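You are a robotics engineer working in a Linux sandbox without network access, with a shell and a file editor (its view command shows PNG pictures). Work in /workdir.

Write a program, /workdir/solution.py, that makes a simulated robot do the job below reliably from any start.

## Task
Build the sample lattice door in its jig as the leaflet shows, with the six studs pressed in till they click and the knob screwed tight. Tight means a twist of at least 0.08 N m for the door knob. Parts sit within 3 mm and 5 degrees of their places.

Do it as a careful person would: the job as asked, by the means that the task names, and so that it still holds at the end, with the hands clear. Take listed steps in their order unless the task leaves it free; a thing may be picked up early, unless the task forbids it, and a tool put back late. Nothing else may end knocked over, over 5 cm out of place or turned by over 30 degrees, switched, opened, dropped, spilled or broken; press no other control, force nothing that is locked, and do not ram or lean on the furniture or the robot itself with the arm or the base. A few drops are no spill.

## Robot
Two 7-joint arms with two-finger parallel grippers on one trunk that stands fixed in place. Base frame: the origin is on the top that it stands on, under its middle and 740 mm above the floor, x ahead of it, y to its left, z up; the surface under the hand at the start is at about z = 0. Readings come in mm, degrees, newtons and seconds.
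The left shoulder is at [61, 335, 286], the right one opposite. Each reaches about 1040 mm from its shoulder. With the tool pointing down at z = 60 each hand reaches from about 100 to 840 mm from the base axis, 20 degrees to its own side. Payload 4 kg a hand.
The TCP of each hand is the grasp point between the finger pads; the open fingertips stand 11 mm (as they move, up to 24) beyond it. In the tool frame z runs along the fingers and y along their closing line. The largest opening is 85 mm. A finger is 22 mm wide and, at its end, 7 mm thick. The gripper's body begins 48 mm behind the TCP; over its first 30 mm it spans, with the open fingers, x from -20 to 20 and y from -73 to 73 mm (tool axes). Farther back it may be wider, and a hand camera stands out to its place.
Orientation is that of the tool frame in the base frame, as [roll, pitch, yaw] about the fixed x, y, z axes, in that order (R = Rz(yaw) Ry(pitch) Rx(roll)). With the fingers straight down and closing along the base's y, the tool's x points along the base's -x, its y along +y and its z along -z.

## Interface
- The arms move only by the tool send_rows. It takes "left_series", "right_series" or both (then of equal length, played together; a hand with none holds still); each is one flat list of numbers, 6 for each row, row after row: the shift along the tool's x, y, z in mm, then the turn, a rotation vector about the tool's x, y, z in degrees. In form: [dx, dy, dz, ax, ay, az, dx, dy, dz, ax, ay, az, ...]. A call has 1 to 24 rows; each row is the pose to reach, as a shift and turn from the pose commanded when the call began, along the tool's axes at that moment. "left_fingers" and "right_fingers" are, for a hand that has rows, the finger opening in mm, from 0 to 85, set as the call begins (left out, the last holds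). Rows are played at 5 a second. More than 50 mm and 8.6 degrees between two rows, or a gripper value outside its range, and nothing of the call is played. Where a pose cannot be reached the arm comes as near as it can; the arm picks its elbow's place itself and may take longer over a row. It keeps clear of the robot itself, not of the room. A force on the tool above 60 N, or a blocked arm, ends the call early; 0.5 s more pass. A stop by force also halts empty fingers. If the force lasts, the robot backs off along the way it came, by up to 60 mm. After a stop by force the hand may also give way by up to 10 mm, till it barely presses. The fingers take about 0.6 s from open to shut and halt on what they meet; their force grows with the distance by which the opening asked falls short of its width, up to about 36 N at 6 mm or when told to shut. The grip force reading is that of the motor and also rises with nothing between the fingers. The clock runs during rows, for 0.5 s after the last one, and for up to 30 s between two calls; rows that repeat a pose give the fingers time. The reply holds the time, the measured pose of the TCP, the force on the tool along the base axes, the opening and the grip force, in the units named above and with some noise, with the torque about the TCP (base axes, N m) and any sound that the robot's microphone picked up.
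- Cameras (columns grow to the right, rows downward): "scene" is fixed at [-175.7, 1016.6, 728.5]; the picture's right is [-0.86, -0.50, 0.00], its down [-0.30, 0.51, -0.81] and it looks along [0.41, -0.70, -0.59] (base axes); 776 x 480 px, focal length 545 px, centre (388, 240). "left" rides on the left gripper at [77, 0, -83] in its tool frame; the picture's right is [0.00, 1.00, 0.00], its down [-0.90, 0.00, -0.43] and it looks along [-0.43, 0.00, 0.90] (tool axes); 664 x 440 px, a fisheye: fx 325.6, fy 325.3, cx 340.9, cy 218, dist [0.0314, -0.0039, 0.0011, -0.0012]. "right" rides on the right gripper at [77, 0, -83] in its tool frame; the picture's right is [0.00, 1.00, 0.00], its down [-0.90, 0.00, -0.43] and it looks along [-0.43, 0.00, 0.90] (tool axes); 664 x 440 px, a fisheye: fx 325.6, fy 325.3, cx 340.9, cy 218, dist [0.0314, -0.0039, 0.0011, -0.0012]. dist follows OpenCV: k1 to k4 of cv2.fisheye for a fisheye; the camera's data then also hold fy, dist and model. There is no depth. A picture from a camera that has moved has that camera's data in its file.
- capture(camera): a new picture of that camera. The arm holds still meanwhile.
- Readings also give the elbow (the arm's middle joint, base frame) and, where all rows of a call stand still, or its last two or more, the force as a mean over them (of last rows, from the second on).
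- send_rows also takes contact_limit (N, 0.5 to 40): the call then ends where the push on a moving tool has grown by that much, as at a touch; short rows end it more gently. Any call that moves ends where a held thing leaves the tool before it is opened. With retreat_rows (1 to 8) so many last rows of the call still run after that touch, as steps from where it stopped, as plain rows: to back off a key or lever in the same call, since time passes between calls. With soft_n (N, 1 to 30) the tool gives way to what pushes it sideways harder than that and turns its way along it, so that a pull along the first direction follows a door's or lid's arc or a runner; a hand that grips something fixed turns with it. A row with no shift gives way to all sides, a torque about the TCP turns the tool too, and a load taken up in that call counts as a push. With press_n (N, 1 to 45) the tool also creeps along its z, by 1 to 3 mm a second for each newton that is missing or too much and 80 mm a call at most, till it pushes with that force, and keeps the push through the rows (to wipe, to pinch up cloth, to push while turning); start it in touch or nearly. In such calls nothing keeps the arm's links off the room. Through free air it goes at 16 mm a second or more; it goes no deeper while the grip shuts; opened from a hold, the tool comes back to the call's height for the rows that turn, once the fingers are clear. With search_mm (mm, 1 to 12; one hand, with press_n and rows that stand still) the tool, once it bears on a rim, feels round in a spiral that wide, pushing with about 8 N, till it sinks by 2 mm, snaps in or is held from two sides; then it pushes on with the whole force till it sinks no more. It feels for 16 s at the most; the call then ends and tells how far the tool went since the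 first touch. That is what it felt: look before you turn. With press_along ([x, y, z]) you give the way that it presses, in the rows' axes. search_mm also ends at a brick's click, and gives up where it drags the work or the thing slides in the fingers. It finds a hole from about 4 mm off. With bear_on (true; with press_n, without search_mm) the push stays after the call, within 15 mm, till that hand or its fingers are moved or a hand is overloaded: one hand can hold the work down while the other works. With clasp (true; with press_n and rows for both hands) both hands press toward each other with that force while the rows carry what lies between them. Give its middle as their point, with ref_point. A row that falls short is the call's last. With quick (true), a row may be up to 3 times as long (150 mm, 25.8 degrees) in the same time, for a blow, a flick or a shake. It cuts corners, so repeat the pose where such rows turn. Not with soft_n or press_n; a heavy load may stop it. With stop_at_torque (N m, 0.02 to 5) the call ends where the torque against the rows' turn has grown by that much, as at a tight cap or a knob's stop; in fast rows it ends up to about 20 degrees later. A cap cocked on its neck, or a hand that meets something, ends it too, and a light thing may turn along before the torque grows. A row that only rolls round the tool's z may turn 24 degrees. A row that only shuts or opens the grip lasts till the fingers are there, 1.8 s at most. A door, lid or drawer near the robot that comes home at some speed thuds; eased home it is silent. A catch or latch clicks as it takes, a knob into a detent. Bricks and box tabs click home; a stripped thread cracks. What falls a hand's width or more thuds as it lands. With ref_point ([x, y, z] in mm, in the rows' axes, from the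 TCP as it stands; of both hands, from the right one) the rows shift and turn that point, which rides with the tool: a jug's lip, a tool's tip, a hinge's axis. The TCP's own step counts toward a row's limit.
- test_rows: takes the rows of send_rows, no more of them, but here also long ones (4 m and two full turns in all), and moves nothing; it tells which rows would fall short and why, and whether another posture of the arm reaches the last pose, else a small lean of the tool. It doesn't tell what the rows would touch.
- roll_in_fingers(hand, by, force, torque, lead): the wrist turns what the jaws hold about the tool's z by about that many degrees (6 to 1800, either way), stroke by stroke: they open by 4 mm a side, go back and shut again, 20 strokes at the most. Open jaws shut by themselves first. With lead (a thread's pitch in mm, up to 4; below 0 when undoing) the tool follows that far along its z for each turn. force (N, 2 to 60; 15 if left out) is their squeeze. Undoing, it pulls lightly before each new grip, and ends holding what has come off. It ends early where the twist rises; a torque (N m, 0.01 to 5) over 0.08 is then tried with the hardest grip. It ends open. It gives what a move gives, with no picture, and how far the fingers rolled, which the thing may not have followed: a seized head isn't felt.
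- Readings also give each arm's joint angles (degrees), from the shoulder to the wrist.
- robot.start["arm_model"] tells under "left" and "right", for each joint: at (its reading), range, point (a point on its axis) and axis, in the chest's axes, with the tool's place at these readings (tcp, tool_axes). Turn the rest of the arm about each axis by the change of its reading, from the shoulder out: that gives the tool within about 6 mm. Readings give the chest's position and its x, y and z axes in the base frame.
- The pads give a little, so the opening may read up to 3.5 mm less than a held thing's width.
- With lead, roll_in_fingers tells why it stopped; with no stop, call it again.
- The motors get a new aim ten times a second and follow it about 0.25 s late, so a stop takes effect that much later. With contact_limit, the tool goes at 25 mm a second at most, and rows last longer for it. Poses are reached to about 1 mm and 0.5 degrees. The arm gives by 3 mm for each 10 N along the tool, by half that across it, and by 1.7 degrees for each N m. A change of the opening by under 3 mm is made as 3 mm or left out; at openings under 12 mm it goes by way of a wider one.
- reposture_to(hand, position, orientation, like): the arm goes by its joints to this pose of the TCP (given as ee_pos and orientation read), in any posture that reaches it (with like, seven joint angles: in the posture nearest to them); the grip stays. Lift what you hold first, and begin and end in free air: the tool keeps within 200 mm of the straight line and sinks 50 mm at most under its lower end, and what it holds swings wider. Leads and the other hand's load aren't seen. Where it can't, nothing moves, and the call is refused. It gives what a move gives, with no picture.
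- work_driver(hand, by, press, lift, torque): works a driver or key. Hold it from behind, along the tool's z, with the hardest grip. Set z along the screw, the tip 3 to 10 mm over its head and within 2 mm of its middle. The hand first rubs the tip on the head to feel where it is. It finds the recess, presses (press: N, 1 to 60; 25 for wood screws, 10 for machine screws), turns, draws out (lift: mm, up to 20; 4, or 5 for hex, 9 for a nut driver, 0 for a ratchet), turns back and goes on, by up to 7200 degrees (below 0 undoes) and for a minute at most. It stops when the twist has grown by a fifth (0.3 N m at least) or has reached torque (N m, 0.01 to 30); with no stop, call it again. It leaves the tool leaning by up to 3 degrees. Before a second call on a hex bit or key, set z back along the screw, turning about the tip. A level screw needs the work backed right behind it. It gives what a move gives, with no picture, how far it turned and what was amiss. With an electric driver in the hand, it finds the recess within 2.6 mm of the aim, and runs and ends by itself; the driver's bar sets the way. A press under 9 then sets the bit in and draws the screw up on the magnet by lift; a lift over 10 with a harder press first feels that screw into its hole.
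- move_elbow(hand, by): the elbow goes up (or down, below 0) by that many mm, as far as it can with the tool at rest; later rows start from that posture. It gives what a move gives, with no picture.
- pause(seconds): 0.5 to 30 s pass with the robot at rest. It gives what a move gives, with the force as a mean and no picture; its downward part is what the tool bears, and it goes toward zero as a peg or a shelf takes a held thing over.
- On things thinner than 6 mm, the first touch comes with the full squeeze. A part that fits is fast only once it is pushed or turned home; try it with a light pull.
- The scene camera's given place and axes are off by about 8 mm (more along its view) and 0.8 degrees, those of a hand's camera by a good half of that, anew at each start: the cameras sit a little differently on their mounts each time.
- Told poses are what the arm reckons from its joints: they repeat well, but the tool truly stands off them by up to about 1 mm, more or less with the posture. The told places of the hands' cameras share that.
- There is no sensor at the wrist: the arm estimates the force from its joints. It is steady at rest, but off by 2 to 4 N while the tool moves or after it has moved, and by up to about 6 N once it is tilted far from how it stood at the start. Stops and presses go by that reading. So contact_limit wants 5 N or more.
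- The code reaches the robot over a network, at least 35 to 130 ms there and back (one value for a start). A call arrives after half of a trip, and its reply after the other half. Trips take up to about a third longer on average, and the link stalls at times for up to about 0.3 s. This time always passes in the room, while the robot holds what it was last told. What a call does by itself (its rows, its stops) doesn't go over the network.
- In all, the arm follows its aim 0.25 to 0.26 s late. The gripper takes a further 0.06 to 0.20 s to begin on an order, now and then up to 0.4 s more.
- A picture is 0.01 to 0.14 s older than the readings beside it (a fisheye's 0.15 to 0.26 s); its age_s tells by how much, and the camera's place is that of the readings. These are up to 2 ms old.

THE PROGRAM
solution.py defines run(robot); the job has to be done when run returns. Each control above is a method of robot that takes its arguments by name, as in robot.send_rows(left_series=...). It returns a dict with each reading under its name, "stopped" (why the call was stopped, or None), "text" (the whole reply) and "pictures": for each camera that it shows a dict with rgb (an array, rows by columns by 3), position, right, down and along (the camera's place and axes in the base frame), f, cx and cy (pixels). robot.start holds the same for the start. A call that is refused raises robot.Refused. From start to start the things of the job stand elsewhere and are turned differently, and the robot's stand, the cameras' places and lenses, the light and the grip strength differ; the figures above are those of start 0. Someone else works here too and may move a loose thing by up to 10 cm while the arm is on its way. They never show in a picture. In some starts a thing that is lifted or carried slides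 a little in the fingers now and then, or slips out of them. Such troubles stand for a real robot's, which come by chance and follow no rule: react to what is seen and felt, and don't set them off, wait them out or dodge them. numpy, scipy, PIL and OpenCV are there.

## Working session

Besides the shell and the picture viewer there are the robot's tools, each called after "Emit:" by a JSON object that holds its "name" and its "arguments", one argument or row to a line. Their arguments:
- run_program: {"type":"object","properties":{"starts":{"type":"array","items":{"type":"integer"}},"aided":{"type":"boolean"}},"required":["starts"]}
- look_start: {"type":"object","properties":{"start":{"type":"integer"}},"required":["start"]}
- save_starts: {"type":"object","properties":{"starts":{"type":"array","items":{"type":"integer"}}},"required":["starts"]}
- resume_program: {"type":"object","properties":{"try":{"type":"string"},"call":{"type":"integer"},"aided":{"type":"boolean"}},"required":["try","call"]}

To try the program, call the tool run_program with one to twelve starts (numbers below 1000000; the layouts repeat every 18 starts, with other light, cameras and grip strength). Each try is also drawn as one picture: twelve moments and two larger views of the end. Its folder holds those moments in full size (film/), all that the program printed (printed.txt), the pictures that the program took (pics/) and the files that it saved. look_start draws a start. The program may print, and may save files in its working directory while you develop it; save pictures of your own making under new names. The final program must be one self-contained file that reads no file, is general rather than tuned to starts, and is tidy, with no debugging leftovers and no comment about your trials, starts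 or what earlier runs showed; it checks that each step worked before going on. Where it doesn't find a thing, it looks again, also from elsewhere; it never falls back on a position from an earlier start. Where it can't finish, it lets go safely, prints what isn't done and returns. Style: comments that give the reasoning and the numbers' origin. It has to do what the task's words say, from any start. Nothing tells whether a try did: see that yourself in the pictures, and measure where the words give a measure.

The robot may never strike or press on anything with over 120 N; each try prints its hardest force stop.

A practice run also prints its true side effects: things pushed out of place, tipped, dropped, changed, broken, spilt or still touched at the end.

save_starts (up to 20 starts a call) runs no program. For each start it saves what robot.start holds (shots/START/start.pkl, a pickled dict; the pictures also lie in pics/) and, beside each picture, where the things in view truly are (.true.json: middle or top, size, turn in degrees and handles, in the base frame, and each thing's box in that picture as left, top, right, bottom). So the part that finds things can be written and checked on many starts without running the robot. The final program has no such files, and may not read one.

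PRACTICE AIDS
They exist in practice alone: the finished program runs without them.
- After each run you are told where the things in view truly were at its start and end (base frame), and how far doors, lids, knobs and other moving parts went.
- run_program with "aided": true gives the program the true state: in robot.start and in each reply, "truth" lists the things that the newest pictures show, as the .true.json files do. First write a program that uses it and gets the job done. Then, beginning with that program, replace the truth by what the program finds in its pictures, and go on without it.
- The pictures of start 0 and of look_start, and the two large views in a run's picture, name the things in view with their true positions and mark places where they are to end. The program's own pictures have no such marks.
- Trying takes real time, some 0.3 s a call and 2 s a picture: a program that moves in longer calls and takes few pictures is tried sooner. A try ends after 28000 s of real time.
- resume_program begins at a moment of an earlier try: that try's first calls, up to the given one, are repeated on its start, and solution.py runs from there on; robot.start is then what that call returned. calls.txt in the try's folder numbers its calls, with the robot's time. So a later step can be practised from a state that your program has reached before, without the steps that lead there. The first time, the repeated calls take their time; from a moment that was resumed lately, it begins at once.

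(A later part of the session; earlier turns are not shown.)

View /workdir/pics/p.png

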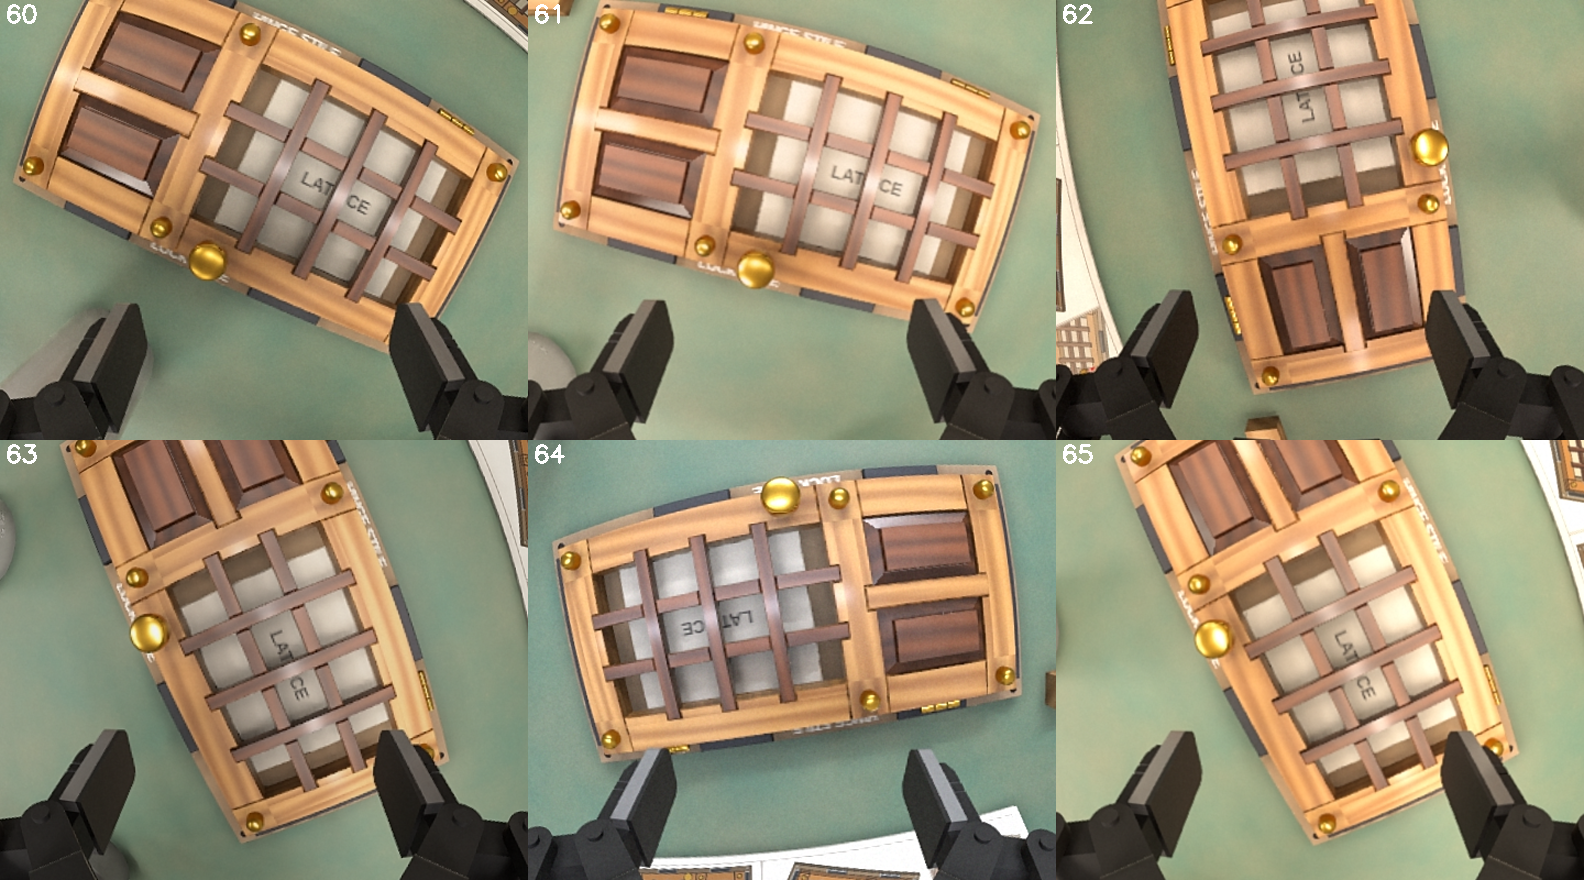

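View /workdir/pics/q.png

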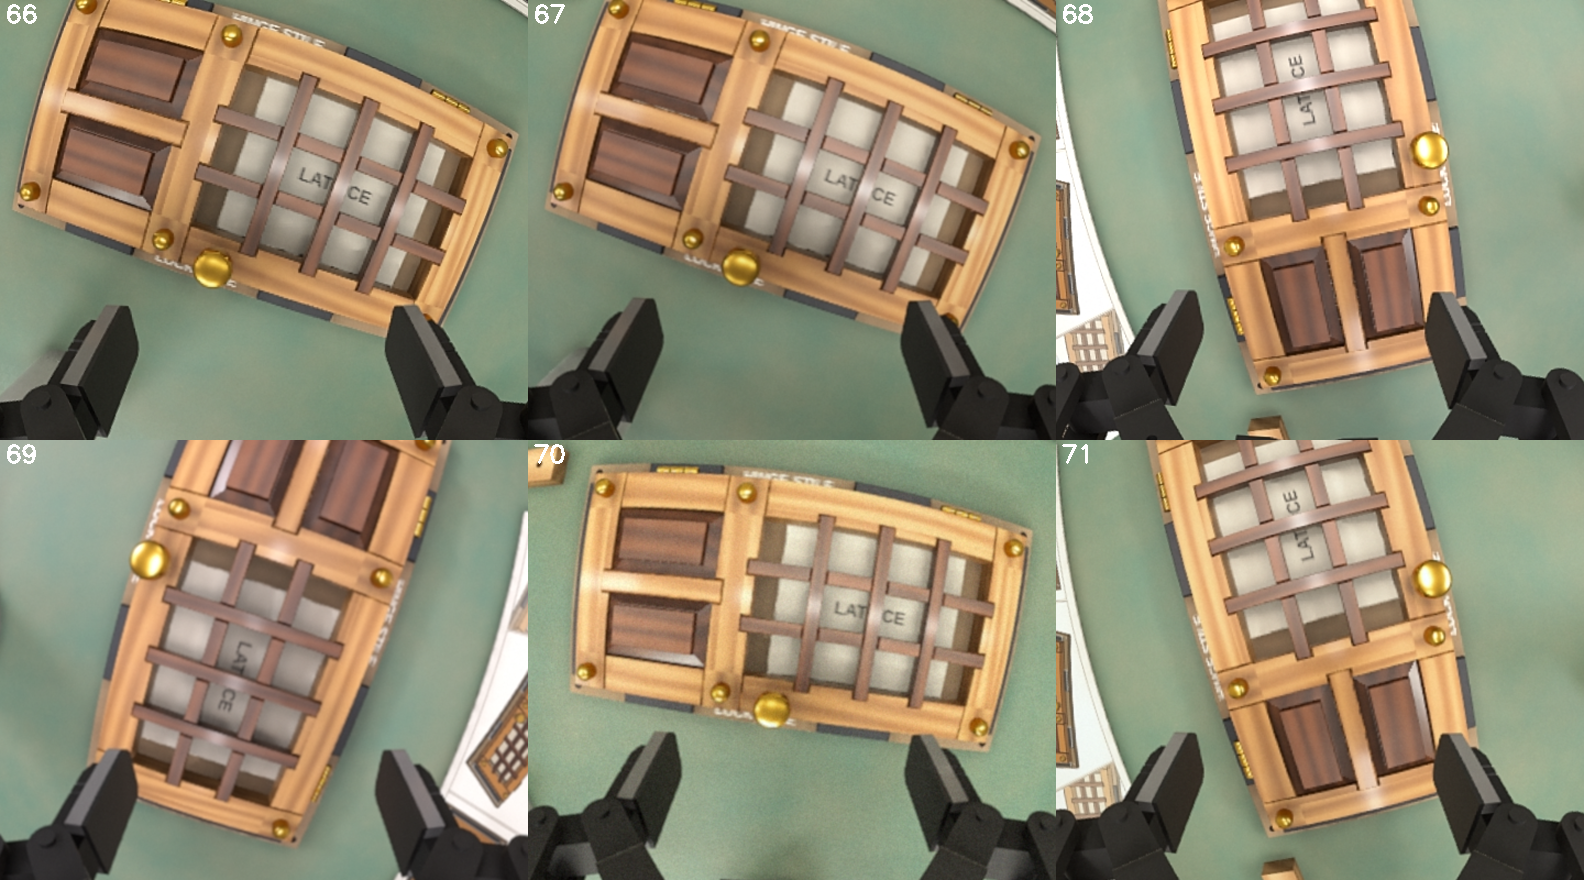

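Emit:
{"name": "run_program", "arguments": {
  "starts": [72,73,74,75,76,77,1234,5678,24680,135791,777777,900001],
  "aided": false
}}

```text
start 72: the program ran to its end; ended at 1637 s after 749 calls; force stops 0; side effects: none; picture: runs/028_start72/film.png
truly, at the start (base frame, mm): hinge stile middle [567.0, 529.0, 11.0], turned 92.0 degrees; lock stile middle [479.0, -62.0, 16.0], turned -87.0 degrees; kick rail middle [290.0, 428.0, 10.0], turned 102.0 degrees; lock rail middle [492.0, 288.0, 10.0], turned -178.0 degrees; head rail middle [305.0, 360.0, 10.0], turned -90.0 degrees; muntin middle [165.0, 596.0, 6.0], turned 102.0 degrees; raised panel middle [179.0, -261.0, 9.0], turned 50.0 degrees; long lattice bar middle [404.0, -170.0, 6.0], turned 108.0 degrees; raised panel middle [169.0, -371.0, 9.0], turned 179.0 degrees; long lattice bar middle [429.0, -357.0, 6.0], turned -164.0 degrees; short lattice bar middle [278.0, -131.0, 6.0], turned 79.0 degrees; short lattice bar middle [577.0, -199.0, 6.0], turned 13.0 degrees; short lattice bar middle [95.0, -28.0, 6.0], turned 178.0 degrees; door stud middle [346.0, 525.0, 7.0], turned 164.0 degrees; door stud middle [259.0, 318.0, 7.0], turned 88.0 degrees; door stud middle [474.0, 423.0, 7.0], turned 90.0 degrees
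truly, at the end (base frame, mm): hinge stile middle [398.0, 120.0, 23.0], turned -90.0 degrees; lock stile middle [254.0, 120.0, 28.0], turned -90.0 degrees; kick rail middle [325.0, 273.0, 22.0], turned -90.0 degrees; lock rail middle [325.0, 167.0, 22.0], turned -90.0 degrees; head rail middle [325.0, -36.0, 22.0], turned -90.0 degrees; muntin middle [325.0, 221.0, 28.0], turned 90.0 degrees; raised panel middle [357.0, 221.0, 31.0], turned 90.0 degrees; long lattice bar middle [305.0, 65.0, 28.0], turned 90.0 degrees; raised panel middle [293.0, 220.0, 31.0], turned 90.0 degrees; long lattice bar middle [345.0, 64.0, 28.0], turned -90.0 degrees; short lattice bar middle [325.0, 64.0, 28.0], turned 90.0 degrees; short lattice bar middle [325.0, 108.0, 28.0], turned 90.0 degrees; short lattice bar middle [325.0, 21.0, 28.0], turned -90.0 degrees; door stud middle [396.0, -36.0, 30.0], turned -115.0 degrees; door stud middle [254.0, 165.0, 30.0], turned -55.0 degrees; door stud middle [254.0, 276.0, 30.0], turned 91.0 degrees
The door is built.

start 73: the program ran to its end; ended at 1551 s after 768 calls; force stops 0; side effects: none; picture: runs/028_start73/film.png
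truly, at the start (base frame, mm): hinge stile middle [481.0, 518.0, 11.0], turned -91.0 degrees; lock stile middle [488.0, 148.0, 16.0], turned -90.0 degrees; kick rail middle [272.0, 686.0, 10.0], turned -80.0 degrees; lock rail middle [305.0, 622.0, 10.0], turned -90.0 degrees; head rail middle [379.0, 801.0, 10.0], turned 95.0 degrees; muntin middle [280.0, 743.0, 6.0], turned -4.0 degrees; raised panel middle [147.0, -199.0, 9.0], turned -154.0 degrees; long lattice bar middle [378.0, -15.0, 6.0], turned -87.0 degrees; raised panel middle [307.0, -122.0, 9.0], turned 118.0 degrees; long lattice bar middle [535.0, -113.0, 6.0], turned 47.0 degrees; short lattice bar middle [135.0, 142.0, 6.0], turned 164.0 degrees; short lattice bar middle [175.0, 310.0, 6.0], turned 142.0 degrees; short lattice bar middle [265.0, 60.0, 6.0], turned -123.0 degrees; door stud middle [184.0, 568.0, 7.0], turned 147.0 degrees; door stud middle [199.0, 751.0, 7.0], turned -94.0 degrees; door stud middle [541.0, 606.0, 7.0], turned 36.0 degrees
truly, at the end (base frame, mm): hinge stile middle [398.0, 320.0, 23.0], turned -90.0 degrees; lock stile middle [254.0, 320.0, 28.0], turned -90.0 degrees; kick rail middle [325.0, 474.0, 22.0], turned -90.0 degrees; lock rail middle [325.0, 367.0, 22.0], turned -90.0 degrees; head rail middle [325.0, 164.0, 22.0], turned -90.0 degrees; muntin middle [325.0, 421.0, 28.0], turned -90.0 degrees; raised panel middle [293.0, 421.0, 31.0], turned -90.0 degrees; long lattice bar middle [305.0, 265.0, 28.0], turned -90.0 degrees; raised panel middle [358.0, 420.0, 31.0], turned 90.0 degrees; long lattice bar middle [345.0, 265.0, 28.0], turned 90.0 degrees; short lattice bar middle [325.0, 265.0, 28.0], turned 90.0 degrees; short lattice bar middle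 [325.0, 222.0, 28.0], turned 90.0 degrees; short lattice bar middle [325.0, 308.0, 28.0], turned -90.0 degrees; door stud middle [396.0, 476.0, 30.0], turned 135.0 degrees; door stud middle [396.0, 164.0, 30.0], turned -90.0 degrees; door stud middle [254.0, 164.0, 30.0], turned 71.0 degrees
Trying again: the fingers did not close on the stud as they should
Trying again: the left arm was stopped: stopped in row 4 (left hand): the held thing left the tool; the commanded pose is now the measured one
Trying again: the fingers did not close on the stud as they should
The door is built.

start 74: the program ran to its end; ended at 1644 s after 743 calls; force stops 0; side effects: none; picture: runs/028_start74/film.png
truly, at the start (base frame, mm): hinge stile middle [487.0, 410.0, 11.0], turned -90.0 degrees; lock stile middle [482.0, -19.0, 16.0], turned -85.0 degrees; kick rail middle [305.0, 578.0, 10.0], turned -90.0 degrees; lock rail middle [305.0, 510.0, 10.0], turned -88.0 degrees; head rail middle [308.0, 452.0, 10.0], turned -94.0 degrees; muntin middle [208.0, 674.0, 6.0], turned 152.0 degrees; raised panel middle [237.0, -99.0, 9.0], turned -3.0 degrees; long lattice bar middle [385.0, -88.0, 6.0], turned -92.0 degrees; raised panel middle [251.0, -258.0, 9.0], turned 3.0 degrees; long lattice bar middle [427.0, -83.0, 6.0], turned -90.0 degrees; short lattice bar middle [134.0, 4.0, 6.0], turned 119.0 degrees; short lattice bar middle [330.0, -157.0, 6.0], turned 1.0 degrees; short lattice bar middle [167.0, 134.0, 6.0], turned -28.0 degrees; door stud middle [552.0, 471.0, 7.0], turned -119.0 degrees; door stud middle [442.0, 390.0, 7.0], turned -173.0 degrees; door stud middle [352.0, 649.0, 7.0], turned -108.0 degrees
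truly, at the end (base frame, mm): hinge stile middle [398.0, 220.0, 23.0], turned -90.0 degrees; lock stile middle [254.0, 220.0, 28.0], turned -90.0 degrees; kick rail middle [325.0, 373.0, 22.0], turned -90.0 degrees; lock rail middle [325.0, 267.0, 22.0], turned -90.0 degrees; head rail middle [325.0, 64.0, 22.0], turned -90.0 degrees; muntin middle [325.0, 320.0, 28.0], turned 90.0 degrees; raised panel middle [358.0, 320.0, 31.0], turned -90.0 degrees; long lattice bar middle [345.0, 164.0, 28.0], turned -90.0 degrees; raised panel middle [293.0, 321.0, 31.0], turned -90.0 degrees; long lattice bar middle [305.0, 164.0, 28.0], turned -90.0 degrees; short lattice bar middle [325.0, 208.0, 28.0], turned 90.0 degrees; short lattice bar middle [325.0, 164.0, 28.0], turned 90.0 degrees; short lattice bar middle [325.0, 121.0, 28.0], turned -90.0 degrees; door stud middle [254.0, 64.0, 30.0], turned -135.0 degrees; door stud middle [396.0, 265.0, 30.0], turned 26.0 degrees; door stud middle [396.0, 376.0, 30.0], turned 107.0 degrees
Trying again: the left arm was stopped: stopped in row 5 (left hand): the held thing left the tool; the commanded pose is now the measured one
Trying again: the left arm was stopped: stopped in row 7 (left hand): the held thing left the tool; the commanded pose is now the measured one
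The door is built.

start 75: the program ran to its end; ended at 1698 s after 585 calls; force stops 0; side effects: none; picture: runs/028_start75/film.png
truly, at the start (base frame, mm): hinge stile middle [484.0, 173.0, 11.0], turned 89.0 degrees; lock stile middle [485.0, -267.0, 16.0], turned -89.0 degrees; kick rail middle [305.0, 278.0, 10.0], turned -90.0 degrees; lock rail middle [303.0, 223.0, 10.0], turned -87.0 degrees; head rail middle [289.0, 166.0, 10.0], turned -92.0 degrees; muntin middle [424.0, 406.0, 6.0], turned -166.0 degrees; raised panel middle [230.0, -450.0, 9.0], turned -6.0 degrees; long lattice bar middle [458.0, -577.0, 6.0], turned 172.0 degrees; raised panel middle [190.0, -562.0, 9.0], turned -166.0 degrees; long lattice bar middle [477.0, -470.0, 6.0], turned -5.0 degrees; short lattice bar middle [440.0, -368.0, 6.0], turned 6.0 degrees; short lattice bar middle [228.0, -322.0, 6.0], turned -112.0 degrees; short lattice bar middle [310.0, -389.0, 6.0], turned -99.0 degrees; door stud middle [161.0, 321.0, 7.0], turned 70.0 degrees; door stud middle [166.0, 103.0, 7.0], turned -157.0 degrees; door stud middle [547.0, 148.0, 7.0], turned 21.0 degrees
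truly, at the end (base frame, mm): hinge stile middle [398.0, -80.0, 23.0], turned -90.0 degrees; lock stile middle [254.0, -80.0, 28.0], turned -90.0 degrees; kick rail middle [325.0, 74.0, 22.0], turned -90.0 degrees; lock rail middle [325.0, -32.0, 22.0], turned -90.0 degrees; head rail middle [325.0, -236.0, 22.0], turned -90.0 degrees; muntin middle [424.0, 406.0, 6.0], turned -166.0 degrees; raised panel middle [230.0, -450.0, 9.0], turned -6.0 degrees; long lattice bar middle [458.0, -577.0, 6.0], turned 172.0 degrees; raised panel middle [190.0, -562.0, 9.0], turned -166.0 degrees; long lattice bar middle [477.0, -470.0, 6.0], turned -5.0 degrees; short lattice bar middle [440.0, -368.0, 6.0], turned 6.0 degrees; short lattice bar middle [228.0, -322.0, 6.0], turned -112.0 degrees; short lattice bar middle [310.0, -389.0, 6.0], turned -99.0 degrees; door stud middle [254.0, -34.0, 32.0], turned 47.0 degrees; door stud middle [396.0, -236.0, 32.0], turned 172.0 degrees; door stud middle [612.0, 126.0, 7.0], turned -77.0 degrees
Trying again: the fingers did not close on the stud as they should
Trying again: no arm gets over the spot
Trying again: no arm gets over the spot
Trying again: no arm gets over the spot
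Trying again: no arm gets over the spot
Trying again: no arm gets over the spot
Trying again: no arm gets over the spot
Trying again: no arm gets over the spot
Trying again: no arm gets over the spot
Trying again: no arm gets over the spot
Trying again: no arm gets over the spot
Trying again: no arm gets over the spot
Trying again: no arm gets over the spot
Trying again: no arm gets over the spot
Trying again: no arm gets over the spot
Trying again: no arm gets over the spot
Trying again: no arm gets over the spot
Trying again: no arm gets over the spot
Trying again: no arm gets over the spot
Trying again: no arm gets over the spot
Trying again: no arm gets over the spot
Trying again: no arm gets over the spot
Trying again: no arm gets over the spot
Trying again: no arm gets over the spot
Trying again: no arm gets over the spot
Trying again: no arm gets over the spot
Trying again: no arm gets over the spot
Trying again: no arm gets over the spot
Trying again: no arm gets over the spot
Trying again: no arm gets over the spot
Trying again: no arm gets over the spot
Trying again: no arm gets over the spot
Trying again: no arm gets over the spot
Trying again: no arm gets over the spot
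Trying again: no arm gets over the spot
Trying again: no arm gets over the spot
Trying again: no arm gets over the spot
Trying again: no arm gets over the spot
Trying again: no arm gets over the spot
Trying again: no arm gets over the spot
Stopped: no arm gets over the spot
Not done: stud (not fast), stud (not fast), stud (not fast), stud (not fast), stud (not fast), stud, muntin, panel, panel, long bar, long bar, short bar, short bar, short bar, knob

start 76: the program ran to its end; ended at 1384 s after 671 calls; force stops 0; side effects: none; picture: runs/028_start76/film.png
truly, at the start (base frame, mm): hinge stile middle [487.0, 210.0, 11.0], turned -90.0 degrees; lock stile middle [465.0, -200.0, 16.0], turned -88.0 degrees; kick rail middle [238.0, 361.0, 10.0], turned -104.0 degrees; lock rail middle [290.0, 501.0, 10.0], turned 99.0 degrees; head rail middle [299.0, 279.0, 10.0], turned -80.0 degrees; muntin middle [458.0, 519.0, 6.0], turned 180.0 degrees; raised panel middle [303.0, -348.0, 9.0], turned 18.0 degrees; long lattice bar middle [385.0, -289.0, 6.0], turned -97.0 degrees; raised panel middle [168.0, -347.0, 9.0], turned 80.0 degrees; long lattice bar middle [422.0, -305.0, 6.0], turned -90.0 degrees; short lattice bar middle [141.0, -84.0, 6.0], turned -56.0 degrees; short lattice bar middle [455.0, -493.0, 6.0], turned 70.0 degrees; short lattice bar middle [224.0, -214.0, 6.0], turned -123.0 degrees; door stud middle [218.0, 439.0, 7.0], turned -1.0 degrees; door stud middle [363.0, 367.0, 7.0], turned 112.0 degrees; door stud middle [444.0, 163.0, 7.0], turned 127.0 degrees
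truly, at the end (base frame, mm): hinge stile middle [398.0, 20.0, 23.0], turned -90.0 degrees; lock stile middle [254.0, 20.0, 28.0], turned -90.0 degrees; kick rail middle [325.0, 174.0, 22.0], turned -90.0 degrees; lock rail middle [325.0, 68.0, 22.0], turned -90.0 degrees; head rail middle [325.0, -136.0, 22.0], turned -90.0 degrees; muntin middle [325.0, 120.0, 28.0], turned 90.0 degrees; raised panel middle [358.0, 121.0, 31.0], turned 90.0 degrees; long lattice bar middle [345.0, -35.0, 28.0], turned -90.0 degrees; raised panel middle [293.0, 121.0, 31.0], turned 90.0 degrees; long lattice bar middle [305.0, -36.0, 28.0], turned -90.0 degrees; short lattice bar middle [325.0, -35.0, 28.0], turned -90.0 degrees; short lattice bar middle [325.0, 8.0, 28.0], turned 90.0 degrees; short lattice bar middle [325.0, -79.0, 28.0], turned -90.0 degrees; door stud middle [254.0, -136.0, 30.0], turned -77.0 degrees; door stud middle [396.0, 176.0, 30.0], turned 105.0 degrees; door stud middle [396.0, -136.0, 30.0], turned -128.0 degrees
The door is built.

start 77: the program ran to its end; ended at 1618 s after 798 calls; force stops 0; side effects: none; picture: runs/028_start77/film.png
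truly, at the start (base frame, mm): hinge stile middle [385.0, 810.0, 11.0], turned -91.0 degrees; lock stile middle [392.0, 439.0, 16.0], turned 87.0 degrees; kick rail middle [130.0, 1002.0, 10.0], turned -79.0 degrees; lock rail middle [152.0, 932.0, 10.0], turned -90.0 degrees; head rail middle [177.0, 882.0, 10.0], turned -92.0 degrees; muntin middle [131.0, 1088.0, 6.0], turned -138.0 degrees; raised panel middle [175.0, 280.0, 9.0], turned -13.0 degrees; long lattice bar middle [259.0, 299.0, 6.0], turned -86.0 degrees; raised panel middle [223.0, 110.0, 9.0], turned -16.0 degrees; long lattice bar middle [308.0, 318.0, 6.0], turned -94.0 degrees; short lattice bar middle [-10.0, 532.0, 6.0], turned 158.0 degrees; short lattice bar middle [-35.0, 350.0, 6.0], turned -159.0 degrees; short lattice bar middle [22.0, 127.0, 6.0], turned 62.0 degrees; door stud middle [264.0, 1022.0, 7.0], turned -161.0 degrees; door stud middle [8.0, 788.0, 7.0], turned 102.0 degrees; door stud middle [476.0, 1020.0, 7.0], turned -137.0 degrees
truly, at the end (base frame, mm): hinge stile middle [298.0, 620.0, 23.0], turned -90.0 degrees; lock stile middle [154.0, 620.0, 28.0], turned -90.0 degrees; kick rail middle [225.0, 774.0, 22.0], turned -90.0 degrees; lock rail middle [225.0, 668.0, 22.0], turned -90.0 degrees; head rail middle [225.0, 464.0, 22.0], turned -90.0 degrees; muntin middle [224.0, 721.0, 28.0], turned -90.0 degrees; raised panel middle [192.0, 721.0, 31.0], turned 90.0 degrees; long lattice bar middle [245.0, 565.0, 28.0], turned 90.0 degrees; raised panel middle [256.0, 721.0, 31.0], turned 90.0 degrees; long lattice bar middle [205.0, 565.0, 28.0], turned -90.0 degrees; short lattice bar middle [225.0, 608.0, 28.0], turned 90.0 degrees; short lattice bar middle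 [225.0, 565.0, 28.0], turned 90.0 degrees; short lattice bar middle [225.0, 522.0, 28.0], turned 90.0 degrees; door stud middle [153.0, 776.0, 30.0], turned 146.0 degrees; door stud middle [154.0, 665.0, 30.0], turned 145.0 degrees; door stud middle [296.0, 464.0, 30.0], turned 103.0 degrees
Trying again: the left arm was stopped: stopped in row 5 (left hand): the held thing left the tool; the commanded pose is now the measured one
Trying again: the left arm was stopped: stopped in row 5 (left hand): the held thing left the tool; the commanded pose is now the measured one
Trying again: the left arm was stopped: stopped in row 4 (left hand): the held thing left the tool; the commanded pose is now the measured one
Trying again: the short bar does not go into its place
The door is built.

start 1234: the program ran to its end; ended at 1473 s after 728 calls; force stops 0; side effects: none; picture: runs/028_start1234/film.png
truly, at the start (base frame, mm): hinge stile middle [498.0, 709.0, 11.0], turned -88.0 degrees; lock stile middle [489.0, 351.0, 16.0], turned -85.0 degrees; kick rail middle [297.0, 883.0, 10.0], turned -85.0 degrees; lock rail middle [308.0, 823.0, 10.0], turned -88.0 degrees; head rail middle [305.0, 760.0, 10.0], turned -90.0 degrees; muntin middle [227.0, 974.0, 6.0], turned -35.0 degrees; raised panel middle [310.0, 114.0, 9.0], turned -168.0 degrees; long lattice bar middle [385.0, 168.0, 6.0], turned -91.0 degrees; raised panel middle [96.0, 164.0, 9.0], turned -52.0 degrees; long lattice bar middle [424.0, 164.0, 6.0], turned -95.0 degrees; short lattice bar middle [170.0, 334.0, 6.0], turned 35.0 degrees; short lattice bar middle [271.0, 210.0, 6.0], turned -108.0 degrees; short lattice bar middle [221.0, 8.0, 6.0], turned -76.0 degrees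; door stud middle [412.0, 989.0, 7.0], turned -164.0 degrees; door stud middle [142.0, 727.0, 7.0], turned 46.0 degrees; door stud middle [435.0, 706.0, 7.0], turned -106.0 degrees
truly, at the end (base frame, mm): hinge stile middle [398.0, 520.0, 23.0], turned -90.0 degrees; lock stile middle [254.0, 520.0, 28.0], turned -90.0 degrees; kick rail middle [325.0, 674.0, 22.0], turned -90.0 degrees; lock rail middle [325.0, 568.0, 22.0], turned -90.0 degrees; head rail middle [325.0, 364.0, 22.0], turned -90.0 degrees; muntin middle [325.0, 620.0, 28.0], turned 90.0 degrees; raised panel middle [358.0, 621.0, 31.0], turned -90.0 degrees; long lattice bar middle [345.0, 465.0, 28.0], turned -90.0 degrees; raised panel middle [292.0, 621.0, 31.0], turned 90.0 degrees; long lattice bar middle [305.0, 465.0, 28.0], turned -90.0 degrees; short lattice bar middle [325.0, 421.0, 28.0], turned 90.0 degrees; short lattice bar middle [325.0, 465.0, 28.0], turned -90.0 degrees; short lattice bar middle [325.0, 508.0, 28.0], turned -90.0 degrees; door stud middle [254.0, 364.0, 30.0], turned 109.0 degrees; door stud middle [254.0, 565.0, 30.0], turned 44.0 degrees; door stud middle [254.0, 676.0, 30.0], turned 166.0 degrees
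Trying again: the muntin does not go into its place
The door is built.

start 5678: the program ran to its end; ended at 1657 s after 788 calls; force stops 0; side effects: none; picture: runs/028_start5678/film.png
truly, at the start (base frame, mm): hinge stile middle [502.0, 100.0, 11.0], turned -90.0 degrees; lock stile middle [489.0, -323.0, 16.0], turned 95.0 degrees; kick rail middle [305.0, 278.0, 10.0], turned -90.0 degrees; lock rail middle [305.0, 223.0, 10.0], turned -90.0 degrees; head rail middle [90.0, 171.0, 10.0], turned 168.0 degrees; muntin middle [176.0, 369.0, 6.0], turned 116.0 degrees; raised panel middle [203.0, -445.0, 9.0], turned 4.0 degrees; long lattice bar middle [390.0, -426.0, 6.0], turned -96.0 degrees; raised panel middle [244.0, -570.0, 9.0], turned -79.0 degrees; long lattice bar middle [210.0, -276.0, 6.0], turned -179.0 degrees; short lattice bar middle [242.0, -336.0, 6.0], turned -111.0 degrees; short lattice bar middle [428.0, -362.0, 6.0], turned 1.0 degrees; short lattice bar middle [246.0, -389.0, 6.0], turned -88.0 degrees; door stud middle [332.0, 159.0, 7.0], turned 168.0 degrees; door stud middle [343.0, 414.0, 7.0], turned -30.0 degrees; door stud middle [591.0, 281.0, 7.0], turned 48.0 degrees
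truly, at the end (base frame, mm): hinge stile middle [398.0, -80.0, 23.0], turned -90.0 degrees; lock stile middle [254.0, -80.0, 28.0], turned -90.0 degrees; kick rail middle [325.0, 74.0, 22.0], turned -90.0 degrees; lock rail middle [325.0, -32.0, 22.0], turned -90.0 degrees; head rail middle [325.0, -236.0, 22.0], turned -90.0 degrees; muntin middle [325.0, 21.0, 28.0], turned 90.0 degrees; raised panel middle [292.0, 21.0, 31.0], turned 90.0 degrees; long lattice bar middle [305.0, -135.0, 28.0], turned -90.0 degrees; raised panel middle [357.0, 21.0, 31.0], turned -90.0 degrees; long lattice bar middle [345.0, -135.0, 28.0], turned -90.0 degrees; short lattice bar middle [325.0, -178.0, 28.0], turned -90.0 degrees; short lattice bar middle [325.0, -92.0, 28.0], turned 90.0 degrees; short lattice bar middle [325.0, -135.0, 28.0], turned -90.0 degrees; door stud middle [396.0, -35.0, 30.0], turned 71.0 degrees; door stud middle [254.0, 76.0, 30.0], turned 96.0 degrees; door stud middle [396.0, 76.0, 30.0], turned 50.0 degrees
Trying again: the stud does not find its hole
The door is built.

start 24680: the program ran to its end; ended at 1519 s after 709 calls; force stops 0; side effects: none; picture: runs/028_start24680/film.png
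truly, at the start (base frame, mm): hinge stile middle [487.0, 410.0, 11.0], turned -90.0 degrees; lock stile middle [482.0, -19.0, 16.0], turned -85.0 degrees; kick rail middle [305.0, 578.0, 10.0], turned -90.0 degrees; lock rail middle [305.0, 510.0, 10.0], turned -88.0 degrees; head rail middle [308.0, 452.0, 10.0], turned -94.0 degrees; muntin middle [209.0, 674.0, 6.0], turned 152.0 degrees; raised panel middle [237.0, -99.0, 9.0], turned -3.0 degrees; long lattice bar middle [385.0, -88.0, 6.0], turned -92.0 degrees; raised panel middle [251.0, -258.0, 9.0], turned 3.0 degrees; long lattice bar middle [427.0, -83.0, 6.0], turned -90.0 degrees; short lattice bar middle [134.0, 4.0, 6.0], turned 119.0 degrees; short lattice bar middle [330.0, -157.0, 6.0], turned 1.0 degrees; short lattice bar middle [167.0, 134.0, 6.0], turned -28.0 degrees; door stud middle [552.0, 471.0, 7.0], turned -119.0 degrees; door stud middle [442.0, 390.0, 7.0], turned -174.0 degrees; door stud middle [352.0, 649.0, 7.0], turned -108.0 degrees
truly, at the end (base frame, mm): hinge stile middle [399.0, 220.0, 23.0], turned -90.0 degrees; lock stile middle [254.0, 220.0, 28.0], turned -90.0 degrees; kick rail middle [325.0, 374.0, 22.0], turned -90.0 degrees; lock rail middle [325.0, 268.0, 22.0], turned -90.0 degrees; head rail middle [325.0, 64.0, 22.0], turned -90.0 degrees; muntin middle [325.0, 321.0, 28.0], turned 90.0 degrees; raised panel middle [358.0, 320.0, 31.0], turned -90.0 degrees; long lattice bar middle [345.0, 165.0, 28.0], turned -90.0 degrees; raised panel middle [293.0, 321.0, 31.0], turned -90.0 degrees; long lattice bar middle [305.0, 165.0, 28.0], turned -90.0 degrees; short lattice bar middle [325.0, 165.0, 28.0], turned 90.0 degrees; short lattice bar middle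 [325.0, 122.0, 28.0], turned 90.0 degrees; short lattice bar middle [325.0, 208.0, 28.0], turned -90.0 degrees; door stud middle [396.0, 265.0, 30.0], turned 80.0 degrees; door stud middle [396.0, 64.0, 30.0], turned -154.0 degrees; door stud middle [396.0, 376.0, 30.0], turned 136.0 degrees
Trying again: the left arm was stopped: stopped in row 4 (left hand): the held thing left the tool; the commanded pose is now the measured one
Trying again: the left arm was stopped: stopped in row 5 (left hand): the held thing left the tool; the commanded pose is now the measured one
The door is built.

start 135791: the program ran to its end; ended at 1481 s after 701 calls; force stops 0; side effects: none; picture: runs/028_start135791/film.png
truly, at the start (base frame, mm): hinge stile middle [487.0, 60.0, 11.0], turned -90.0 degrees; lock stile middle [482.0, -310.0, 16.0], turned -92.0 degrees; kick rail middle [257.0, 238.0, 10.0], turned -90.0 degrees; lock rail middle [292.0, 181.0, 10.0], turned -95.0 degrees; head rail middle [289.0, 111.0, 10.0], turned -89.0 degrees; muntin middle [226.0, 319.0, 6.0], turned 131.0 degrees; raised panel middle [155.0, -481.0, 9.0], turned 32.0 degrees; long lattice bar middle [389.0, -460.0, 6.0], turned -90.0 degrees; raised panel middle [554.0, -543.0, 9.0], turned 67.0 degrees; long lattice bar middle [379.0, -645.0, 6.0], turned 3.0 degrees; short lattice bar middle [217.0, -558.0, 6.0], turned 103.0 degrees; short lattice bar middle [226.0, -396.0, 6.0], turned 89.0 degrees; short lattice bar middle [327.0, -451.0, 6.0], turned 2.0 degrees; door stud middle [527.0, 270.0, 7.0], turned 37.0 degrees; door stud middle [379.0, 300.0, 7.0], turned -114.0 degrees; door stud middle [644.0, 314.0, 7.0], turned -50.0 degrees
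truly, at the end (base frame, mm): hinge stile middle [398.0, -130.0, 23.0], turned -90.0 degrees; lock stile middle [254.0, -130.0, 28.0], turned -90.0 degrees; kick rail middle [325.0, 24.0, 22.0], turned -90.0 degrees; lock rail middle [325.0, -82.0, 22.0], turned -90.0 degrees; head rail middle [325.0, -286.0, 22.0], turned -90.0 degrees; muntin middle [325.0, -29.0, 28.0], turned 90.0 degrees; raised panel middle [293.0, -29.0, 31.0], turned 90.0 degrees; long lattice bar middle [305.0, -185.0, 28.0], turned -90.0 degrees; raised panel middle [358.0, -29.0, 31.0], turned 90.0 degrees; long lattice bar middle [345.0, -185.0, 28.0], turned 90.0 degrees; short lattice bar middle [325.0, -185.0, 28.0], turned 90.0 degrees; short lattice bar middle [325.0, -228.0, 28.0], turned 90.0 degrees; short lattice bar middle [325.0, -142.0, 28.0], turned 90.0 degrees; door stud middle [396.0, -286.0, 30.0], turned 134.0 degrees; door stud middle [254.0, 26.0, 30.0], turned 26.0 degrees; door stud middle [254.0, -286.0, 30.0], turned 47.0 degrees
The door is built.

start 777777: the program ran to its end; ended at 2078 s after 945 calls; force stops 0; side effects: none; picture: runs/028_start777777/film.png
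truly, at the start (base frame, mm): hinge stile middle [479.0, 754.0, 11.0], turned 89.0 degrees; lock stile middle [468.0, 252.0, 16.0], turned -87.0 degrees; kick rail middle [299.0, 790.0, 10.0], turned -93.0 degrees; lock rail middle [281.0, 716.0, 10.0], turned -97.0 degrees; head rail middle [305.0, 660.0, 10.0], turned -90.0 degrees; muntin middle [217.0, 865.0, 6.0], turned 5.0 degrees; raised panel middle [351.0, 23.0, 9.0], turned 163.0 degrees; long lattice bar middle [212.0, 150.0, 6.0], turned -177.0 degrees; raised panel middle [130.0, -73.0, 9.0], turned -149.0 degrees; long lattice bar middle [422.0, 95.0, 6.0], turned -90.0 degrees; short lattice bar middle [201.0, 213.0, 6.0], turned -105.0 degrees; short lattice bar middle [54.0, 138.0, 6.0], turned -22.0 degrees; short lattice bar middle [288.0, 96.0, 6.0], turned -94.0 degrees; door stud middle [365.0, 889.0, 7.0], turned 150.0 degrees; door stud middle [247.0, 622.0, 7.0], turned 168.0 degrees; door stud middle [532.0, 782.0, 7.0], turned 125.0 degrees
truly, at the end (base frame, mm): hinge stile middle [398.0, 420.0, 23.0], turned -90.0 degrees; lock stile middle [254.0, 420.0, 28.0], turned -90.0 degrees; kick rail middle [325.0, 574.0, 22.0], turned -90.0 degrees; lock rail middle [325.0, 467.0, 22.0], turned -90.0 degrees; head rail middle [325.0, 264.0, 22.0], turned -90.0 degrees; muntin middle [325.0, 521.0, 28.0], turned 90.0 degrees; raised panel middle [357.0, 521.0, 31.0], turned 90.0 degrees; long lattice bar middle [345.0, 365.0, 28.0], turned -90.0 degrees; raised panel middle [293.0, 521.0, 31.0], turned -90.0 degrees; long lattice bar middle [305.0, 365.0, 28.0], turned -90.0 degrees; short lattice bar middle [325.0, 365.0, 28.0], turned -90.0 degrees; short lattice bar middle [325.0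, 322.0, 28.0], turned -90.0 degrees; short lattice bar middle [325.0, 408.0, 28.0], turned -90.0 degrees; door stud middle [254.0, 264.0, 30.0], turned 138.0 degrees; door stud middle [396.0, 576.0, 30.0], turned 93.0 degrees; door stud middle [396.0, 264.0, 30.0], turned 116.0 degrees
Trying again: the left arm was stopped: stopped in row 5 (left hand): the held thing left the tool; the commanded pose is now the measured one
Trying again: the left arm was stopped: stopped in row 19 (left hand): the held thing left the tool; the commanded pose is now the measured one
Trying again: the left arm was stopped: stopped in row 5 (left hand): the held thing left the tool; the commanded pose is now the measured one
Trying again: no arm can take a stud to its place
Trying again: the fingers did not close on the stud as they should
Trying again: the fingers did not close on the stud as they should
Trying again: the fingers did not close on the stud as they should
Trying again: the fingers did not close on the stud as they should
Trying again: the fingers did not close on the stud as they should
Trying again: the fingers did not close on the stud as they should
Trying again: the fingers did not close on the stud as they should
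Trying again: the fingers did not close on the stud as they should
Trying again: the left arm was stopped: stopped in row 13 (left hand): the held thing left the tool; the commanded pose is now the measured one
The door is built.

start 900001: the program ran to its end; ended at 1542 s after 737 calls; force stops 0; side effects: none; picture: runs/028_start900001/film.png
truly, at the start (base frame, mm): hinge stile middle [481.0, 518.0, 11.0], turned -91.0 degrees; lock stile middle [488.0, 149.0, 16.0], turned -90.0 degrees; kick rail middle [271.0, 686.0, 10.0], turned -80.0 degrees; lock rail middle [305.0, 623.0, 10.0], turned -90.0 degrees; head rail middle [379.0, 801.0, 10.0], turned 95.0 degrees; muntin middle [280.0, 743.0, 6.0], turned -4.0 degrees; raised panel middle [147.0, -199.0, 9.0], turned -154.0 degrees; long lattice bar middle [378.0, -15.0, 6.0], turned -87.0 degrees; raised panel middle [307.0, -122.0, 9.0], turned 118.0 degrees; long lattice bar middle [535.0, -113.0, 6.0], turned 47.0 degrees; short lattice bar middle [135.0, 142.0, 6.0], turned 164.0 degrees; short lattice bar middle [175.0, 310.0, 6.0], turned 142.0 degrees; short lattice bar middle [265.0, 60.0, 6.0], turned -123.0 degrees; door stud middle [184.0, 568.0, 7.0], turned 147.0 degrees; door stud middle [199.0, 751.0, 7.0], turned -94.0 degrees; door stud middle [541.0, 607.0, 7.0], turned 36.0 degrees
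truly, at the end (base frame, mm): hinge stile middle [398.0, 320.0, 23.0], turned -90.0 degrees; lock stile middle [254.0, 320.0, 28.0], turned -90.0 degrees; kick rail middle [325.0, 474.0, 22.0], turned -90.0 degrees; lock rail middle [325.0, 368.0, 22.0], turned -90.0 degrees; head rail middle [325.0, 164.0, 22.0], turned -90.0 degrees; muntin middle [325.0, 420.0, 28.0], turned -90.0 degrees; raised panel middle [293.0, 420.0, 31.0], turned -90.0 degrees; long lattice bar middle [305.0, 265.0, 28.0], turned -90.0 degrees; raised panel middle [358.0, 421.0, 31.0], turned 90.0 degrees; long lattice bar middle [345.0, 265.0, 28.0], turned 90.0 degrees; short lattice bar middle [325.0, 265.0, 28.0], turned 90.0 degrees; short lattice bar middle [325.0, 222.0, 28.0], turned 90.0 degrees; short lattice bar middle [325.0, 308.0, 28.0], turned -90.0 degrees; door stud middle [254.0, 476.0, 30.0], turned 149.0 degrees; door stud middle [396.0, 164.0, 30.0], turned -95.0 degrees; door stud middle [254.0, 164.0, 30.0], turned 81.0 degrees
The door is built.
```

```bash
cd /workdir; ls runs | tail -15; cmp solution.py runs/028_start72/solution.py && echo same; wc -l solution.py src/*.py; cat runs/028_start75/printed.txt | head -80; ls runs/028_start75 runs/028_start75/pics | head -120
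```

```text
027_start69
027_start70
027_start71
028_start1234
028_start135791
028_start24680
028_start5678
028_start72
028_start73
028_start74
028_start75
028_start76
028_start77
028_start777777
028_start900001
same
  2607 solution.py
   102 src/a_geometry.py
   236 src/b_shapes.py
   294 src/c_sight.py
   297 src/d_finding.py
    96 src/e_solids.py
   261 src/f_arms.py
   329 src/g_bench.py
   310 src/h_planning.py
   430 src/i_job.py
   283 src/j_job.py
  5245 total
Trying again: the fingers did not close on the stud as they should
Trying again: no arm gets over the spot
Trying again: no arm gets over the spot
Trying again: no arm gets over the spot
Trying again: no arm gets over the spot
Trying again: no arm gets over the spot
Trying again: no arm gets over the spot
Trying again: no arm gets over the spot
Trying again: no arm gets over the spot
Trying again: no arm gets over the spot
Trying again: no arm gets over the spot
Trying again: no arm gets over the spot
Trying again: no arm gets over the spot
Trying again: no arm gets over the spot
Trying again: no arm gets over the spot
Trying again: no arm gets over the spot
Trying again: no arm gets over the spot
Trying again: no arm gets over the spot
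Trying again: no arm gets over the spot
Trying again: no arm gets over the spot
Trying again: no arm gets over the spot
Trying again: no arm gets over the spot
Trying again: no arm gets over the spot
Trying again: no arm gets over the spot
Trying again: no arm gets over the spot
Trying again: no arm gets over the spot
Trying again: no arm gets over the spot
Trying again: no arm gets over the spot
Trying again: no arm gets over the spot
Trying again: no arm gets over the spot
Trying again: no arm gets over the spot
Trying again: no arm gets over the spot
Trying again: no arm gets over the spot
Trying again: no arm gets over the spot
Trying again: no arm gets over the spot
Trying again: no arm gets over the spot
Trying again: no arm gets over the spot
Trying again: no arm gets over the spot
Trying again: no arm gets over the spot
Trying again: no arm gets over the spot
Stopped: no arm gets over the spot
Not done: stud (not fast), stud (not fast), stud (not fast), stud (not fast), stud (not fast), stud, muntin, panel, panel, long bar, long bar, short bar, short bar, short bar, knob
runs/028_start75:
calls.txt
film
film.png
pics
printed.txt
solution.py

runs/028_start75/pics:
000_left.json
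000_left.png
000_right.json
000_right.png
000_scene.json
000_scene.png
004_left.json
004_left.png
008_right.json
008_right.png
014_left.json
014_left.png
016_left.json
016_left.png
025_left.json
025_left.png
027_left.json
027_left.png
035_left.json
035_left.png
044_left.json
044_left.png
049_left.json
049_left.png
053_right.json
053_right.png
056_right.json
056_right.png
058_right.json
058_right.png
061_right.json
061_right.png
063_right.json
063_right.png
067_right.json
067_right.png
073_right.json
073_right.png
076_right.json
076_right.png
083_right.json
083_right.png
090_right.json
090_right.png
092_right.json
092_right.png
119_left.json
119_left.png
129_left.json
129_left.png
133_left.json
133_left.png
135_left.json
135_left.png
153_left.json
153_left.png
161_left.json
161_left.png
164_left.json
164_left.png
166_left.json
166_left.png
183_left.json
183_left.png
186_left.json
186_left.png
191_left.json
191_left.png
195_left.json
195_left.png
197_left.json
197_left.png
213_left.json
213_left.png
220_left.json
220_left.png
223_left.json
223_left.png
225_left.json
225_left.png
227_left.json
227_left.png
244_left.json
244_left.png
253_left.json
253_left.png
255_left.json
255_left.png
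258_left.json
258_left.png
263_left.json
263_left.png
265_left.json
265_left.png
276_left.json
276_left.png
278_left.json
278_left.png
282_left.json
282_left.png
286_left.json
286_left.png
292_left.json
292_left.png
302_left.json
302_left.png
304_left.json
304_left.png
307_left.json
307_left.png
311_left.json
```

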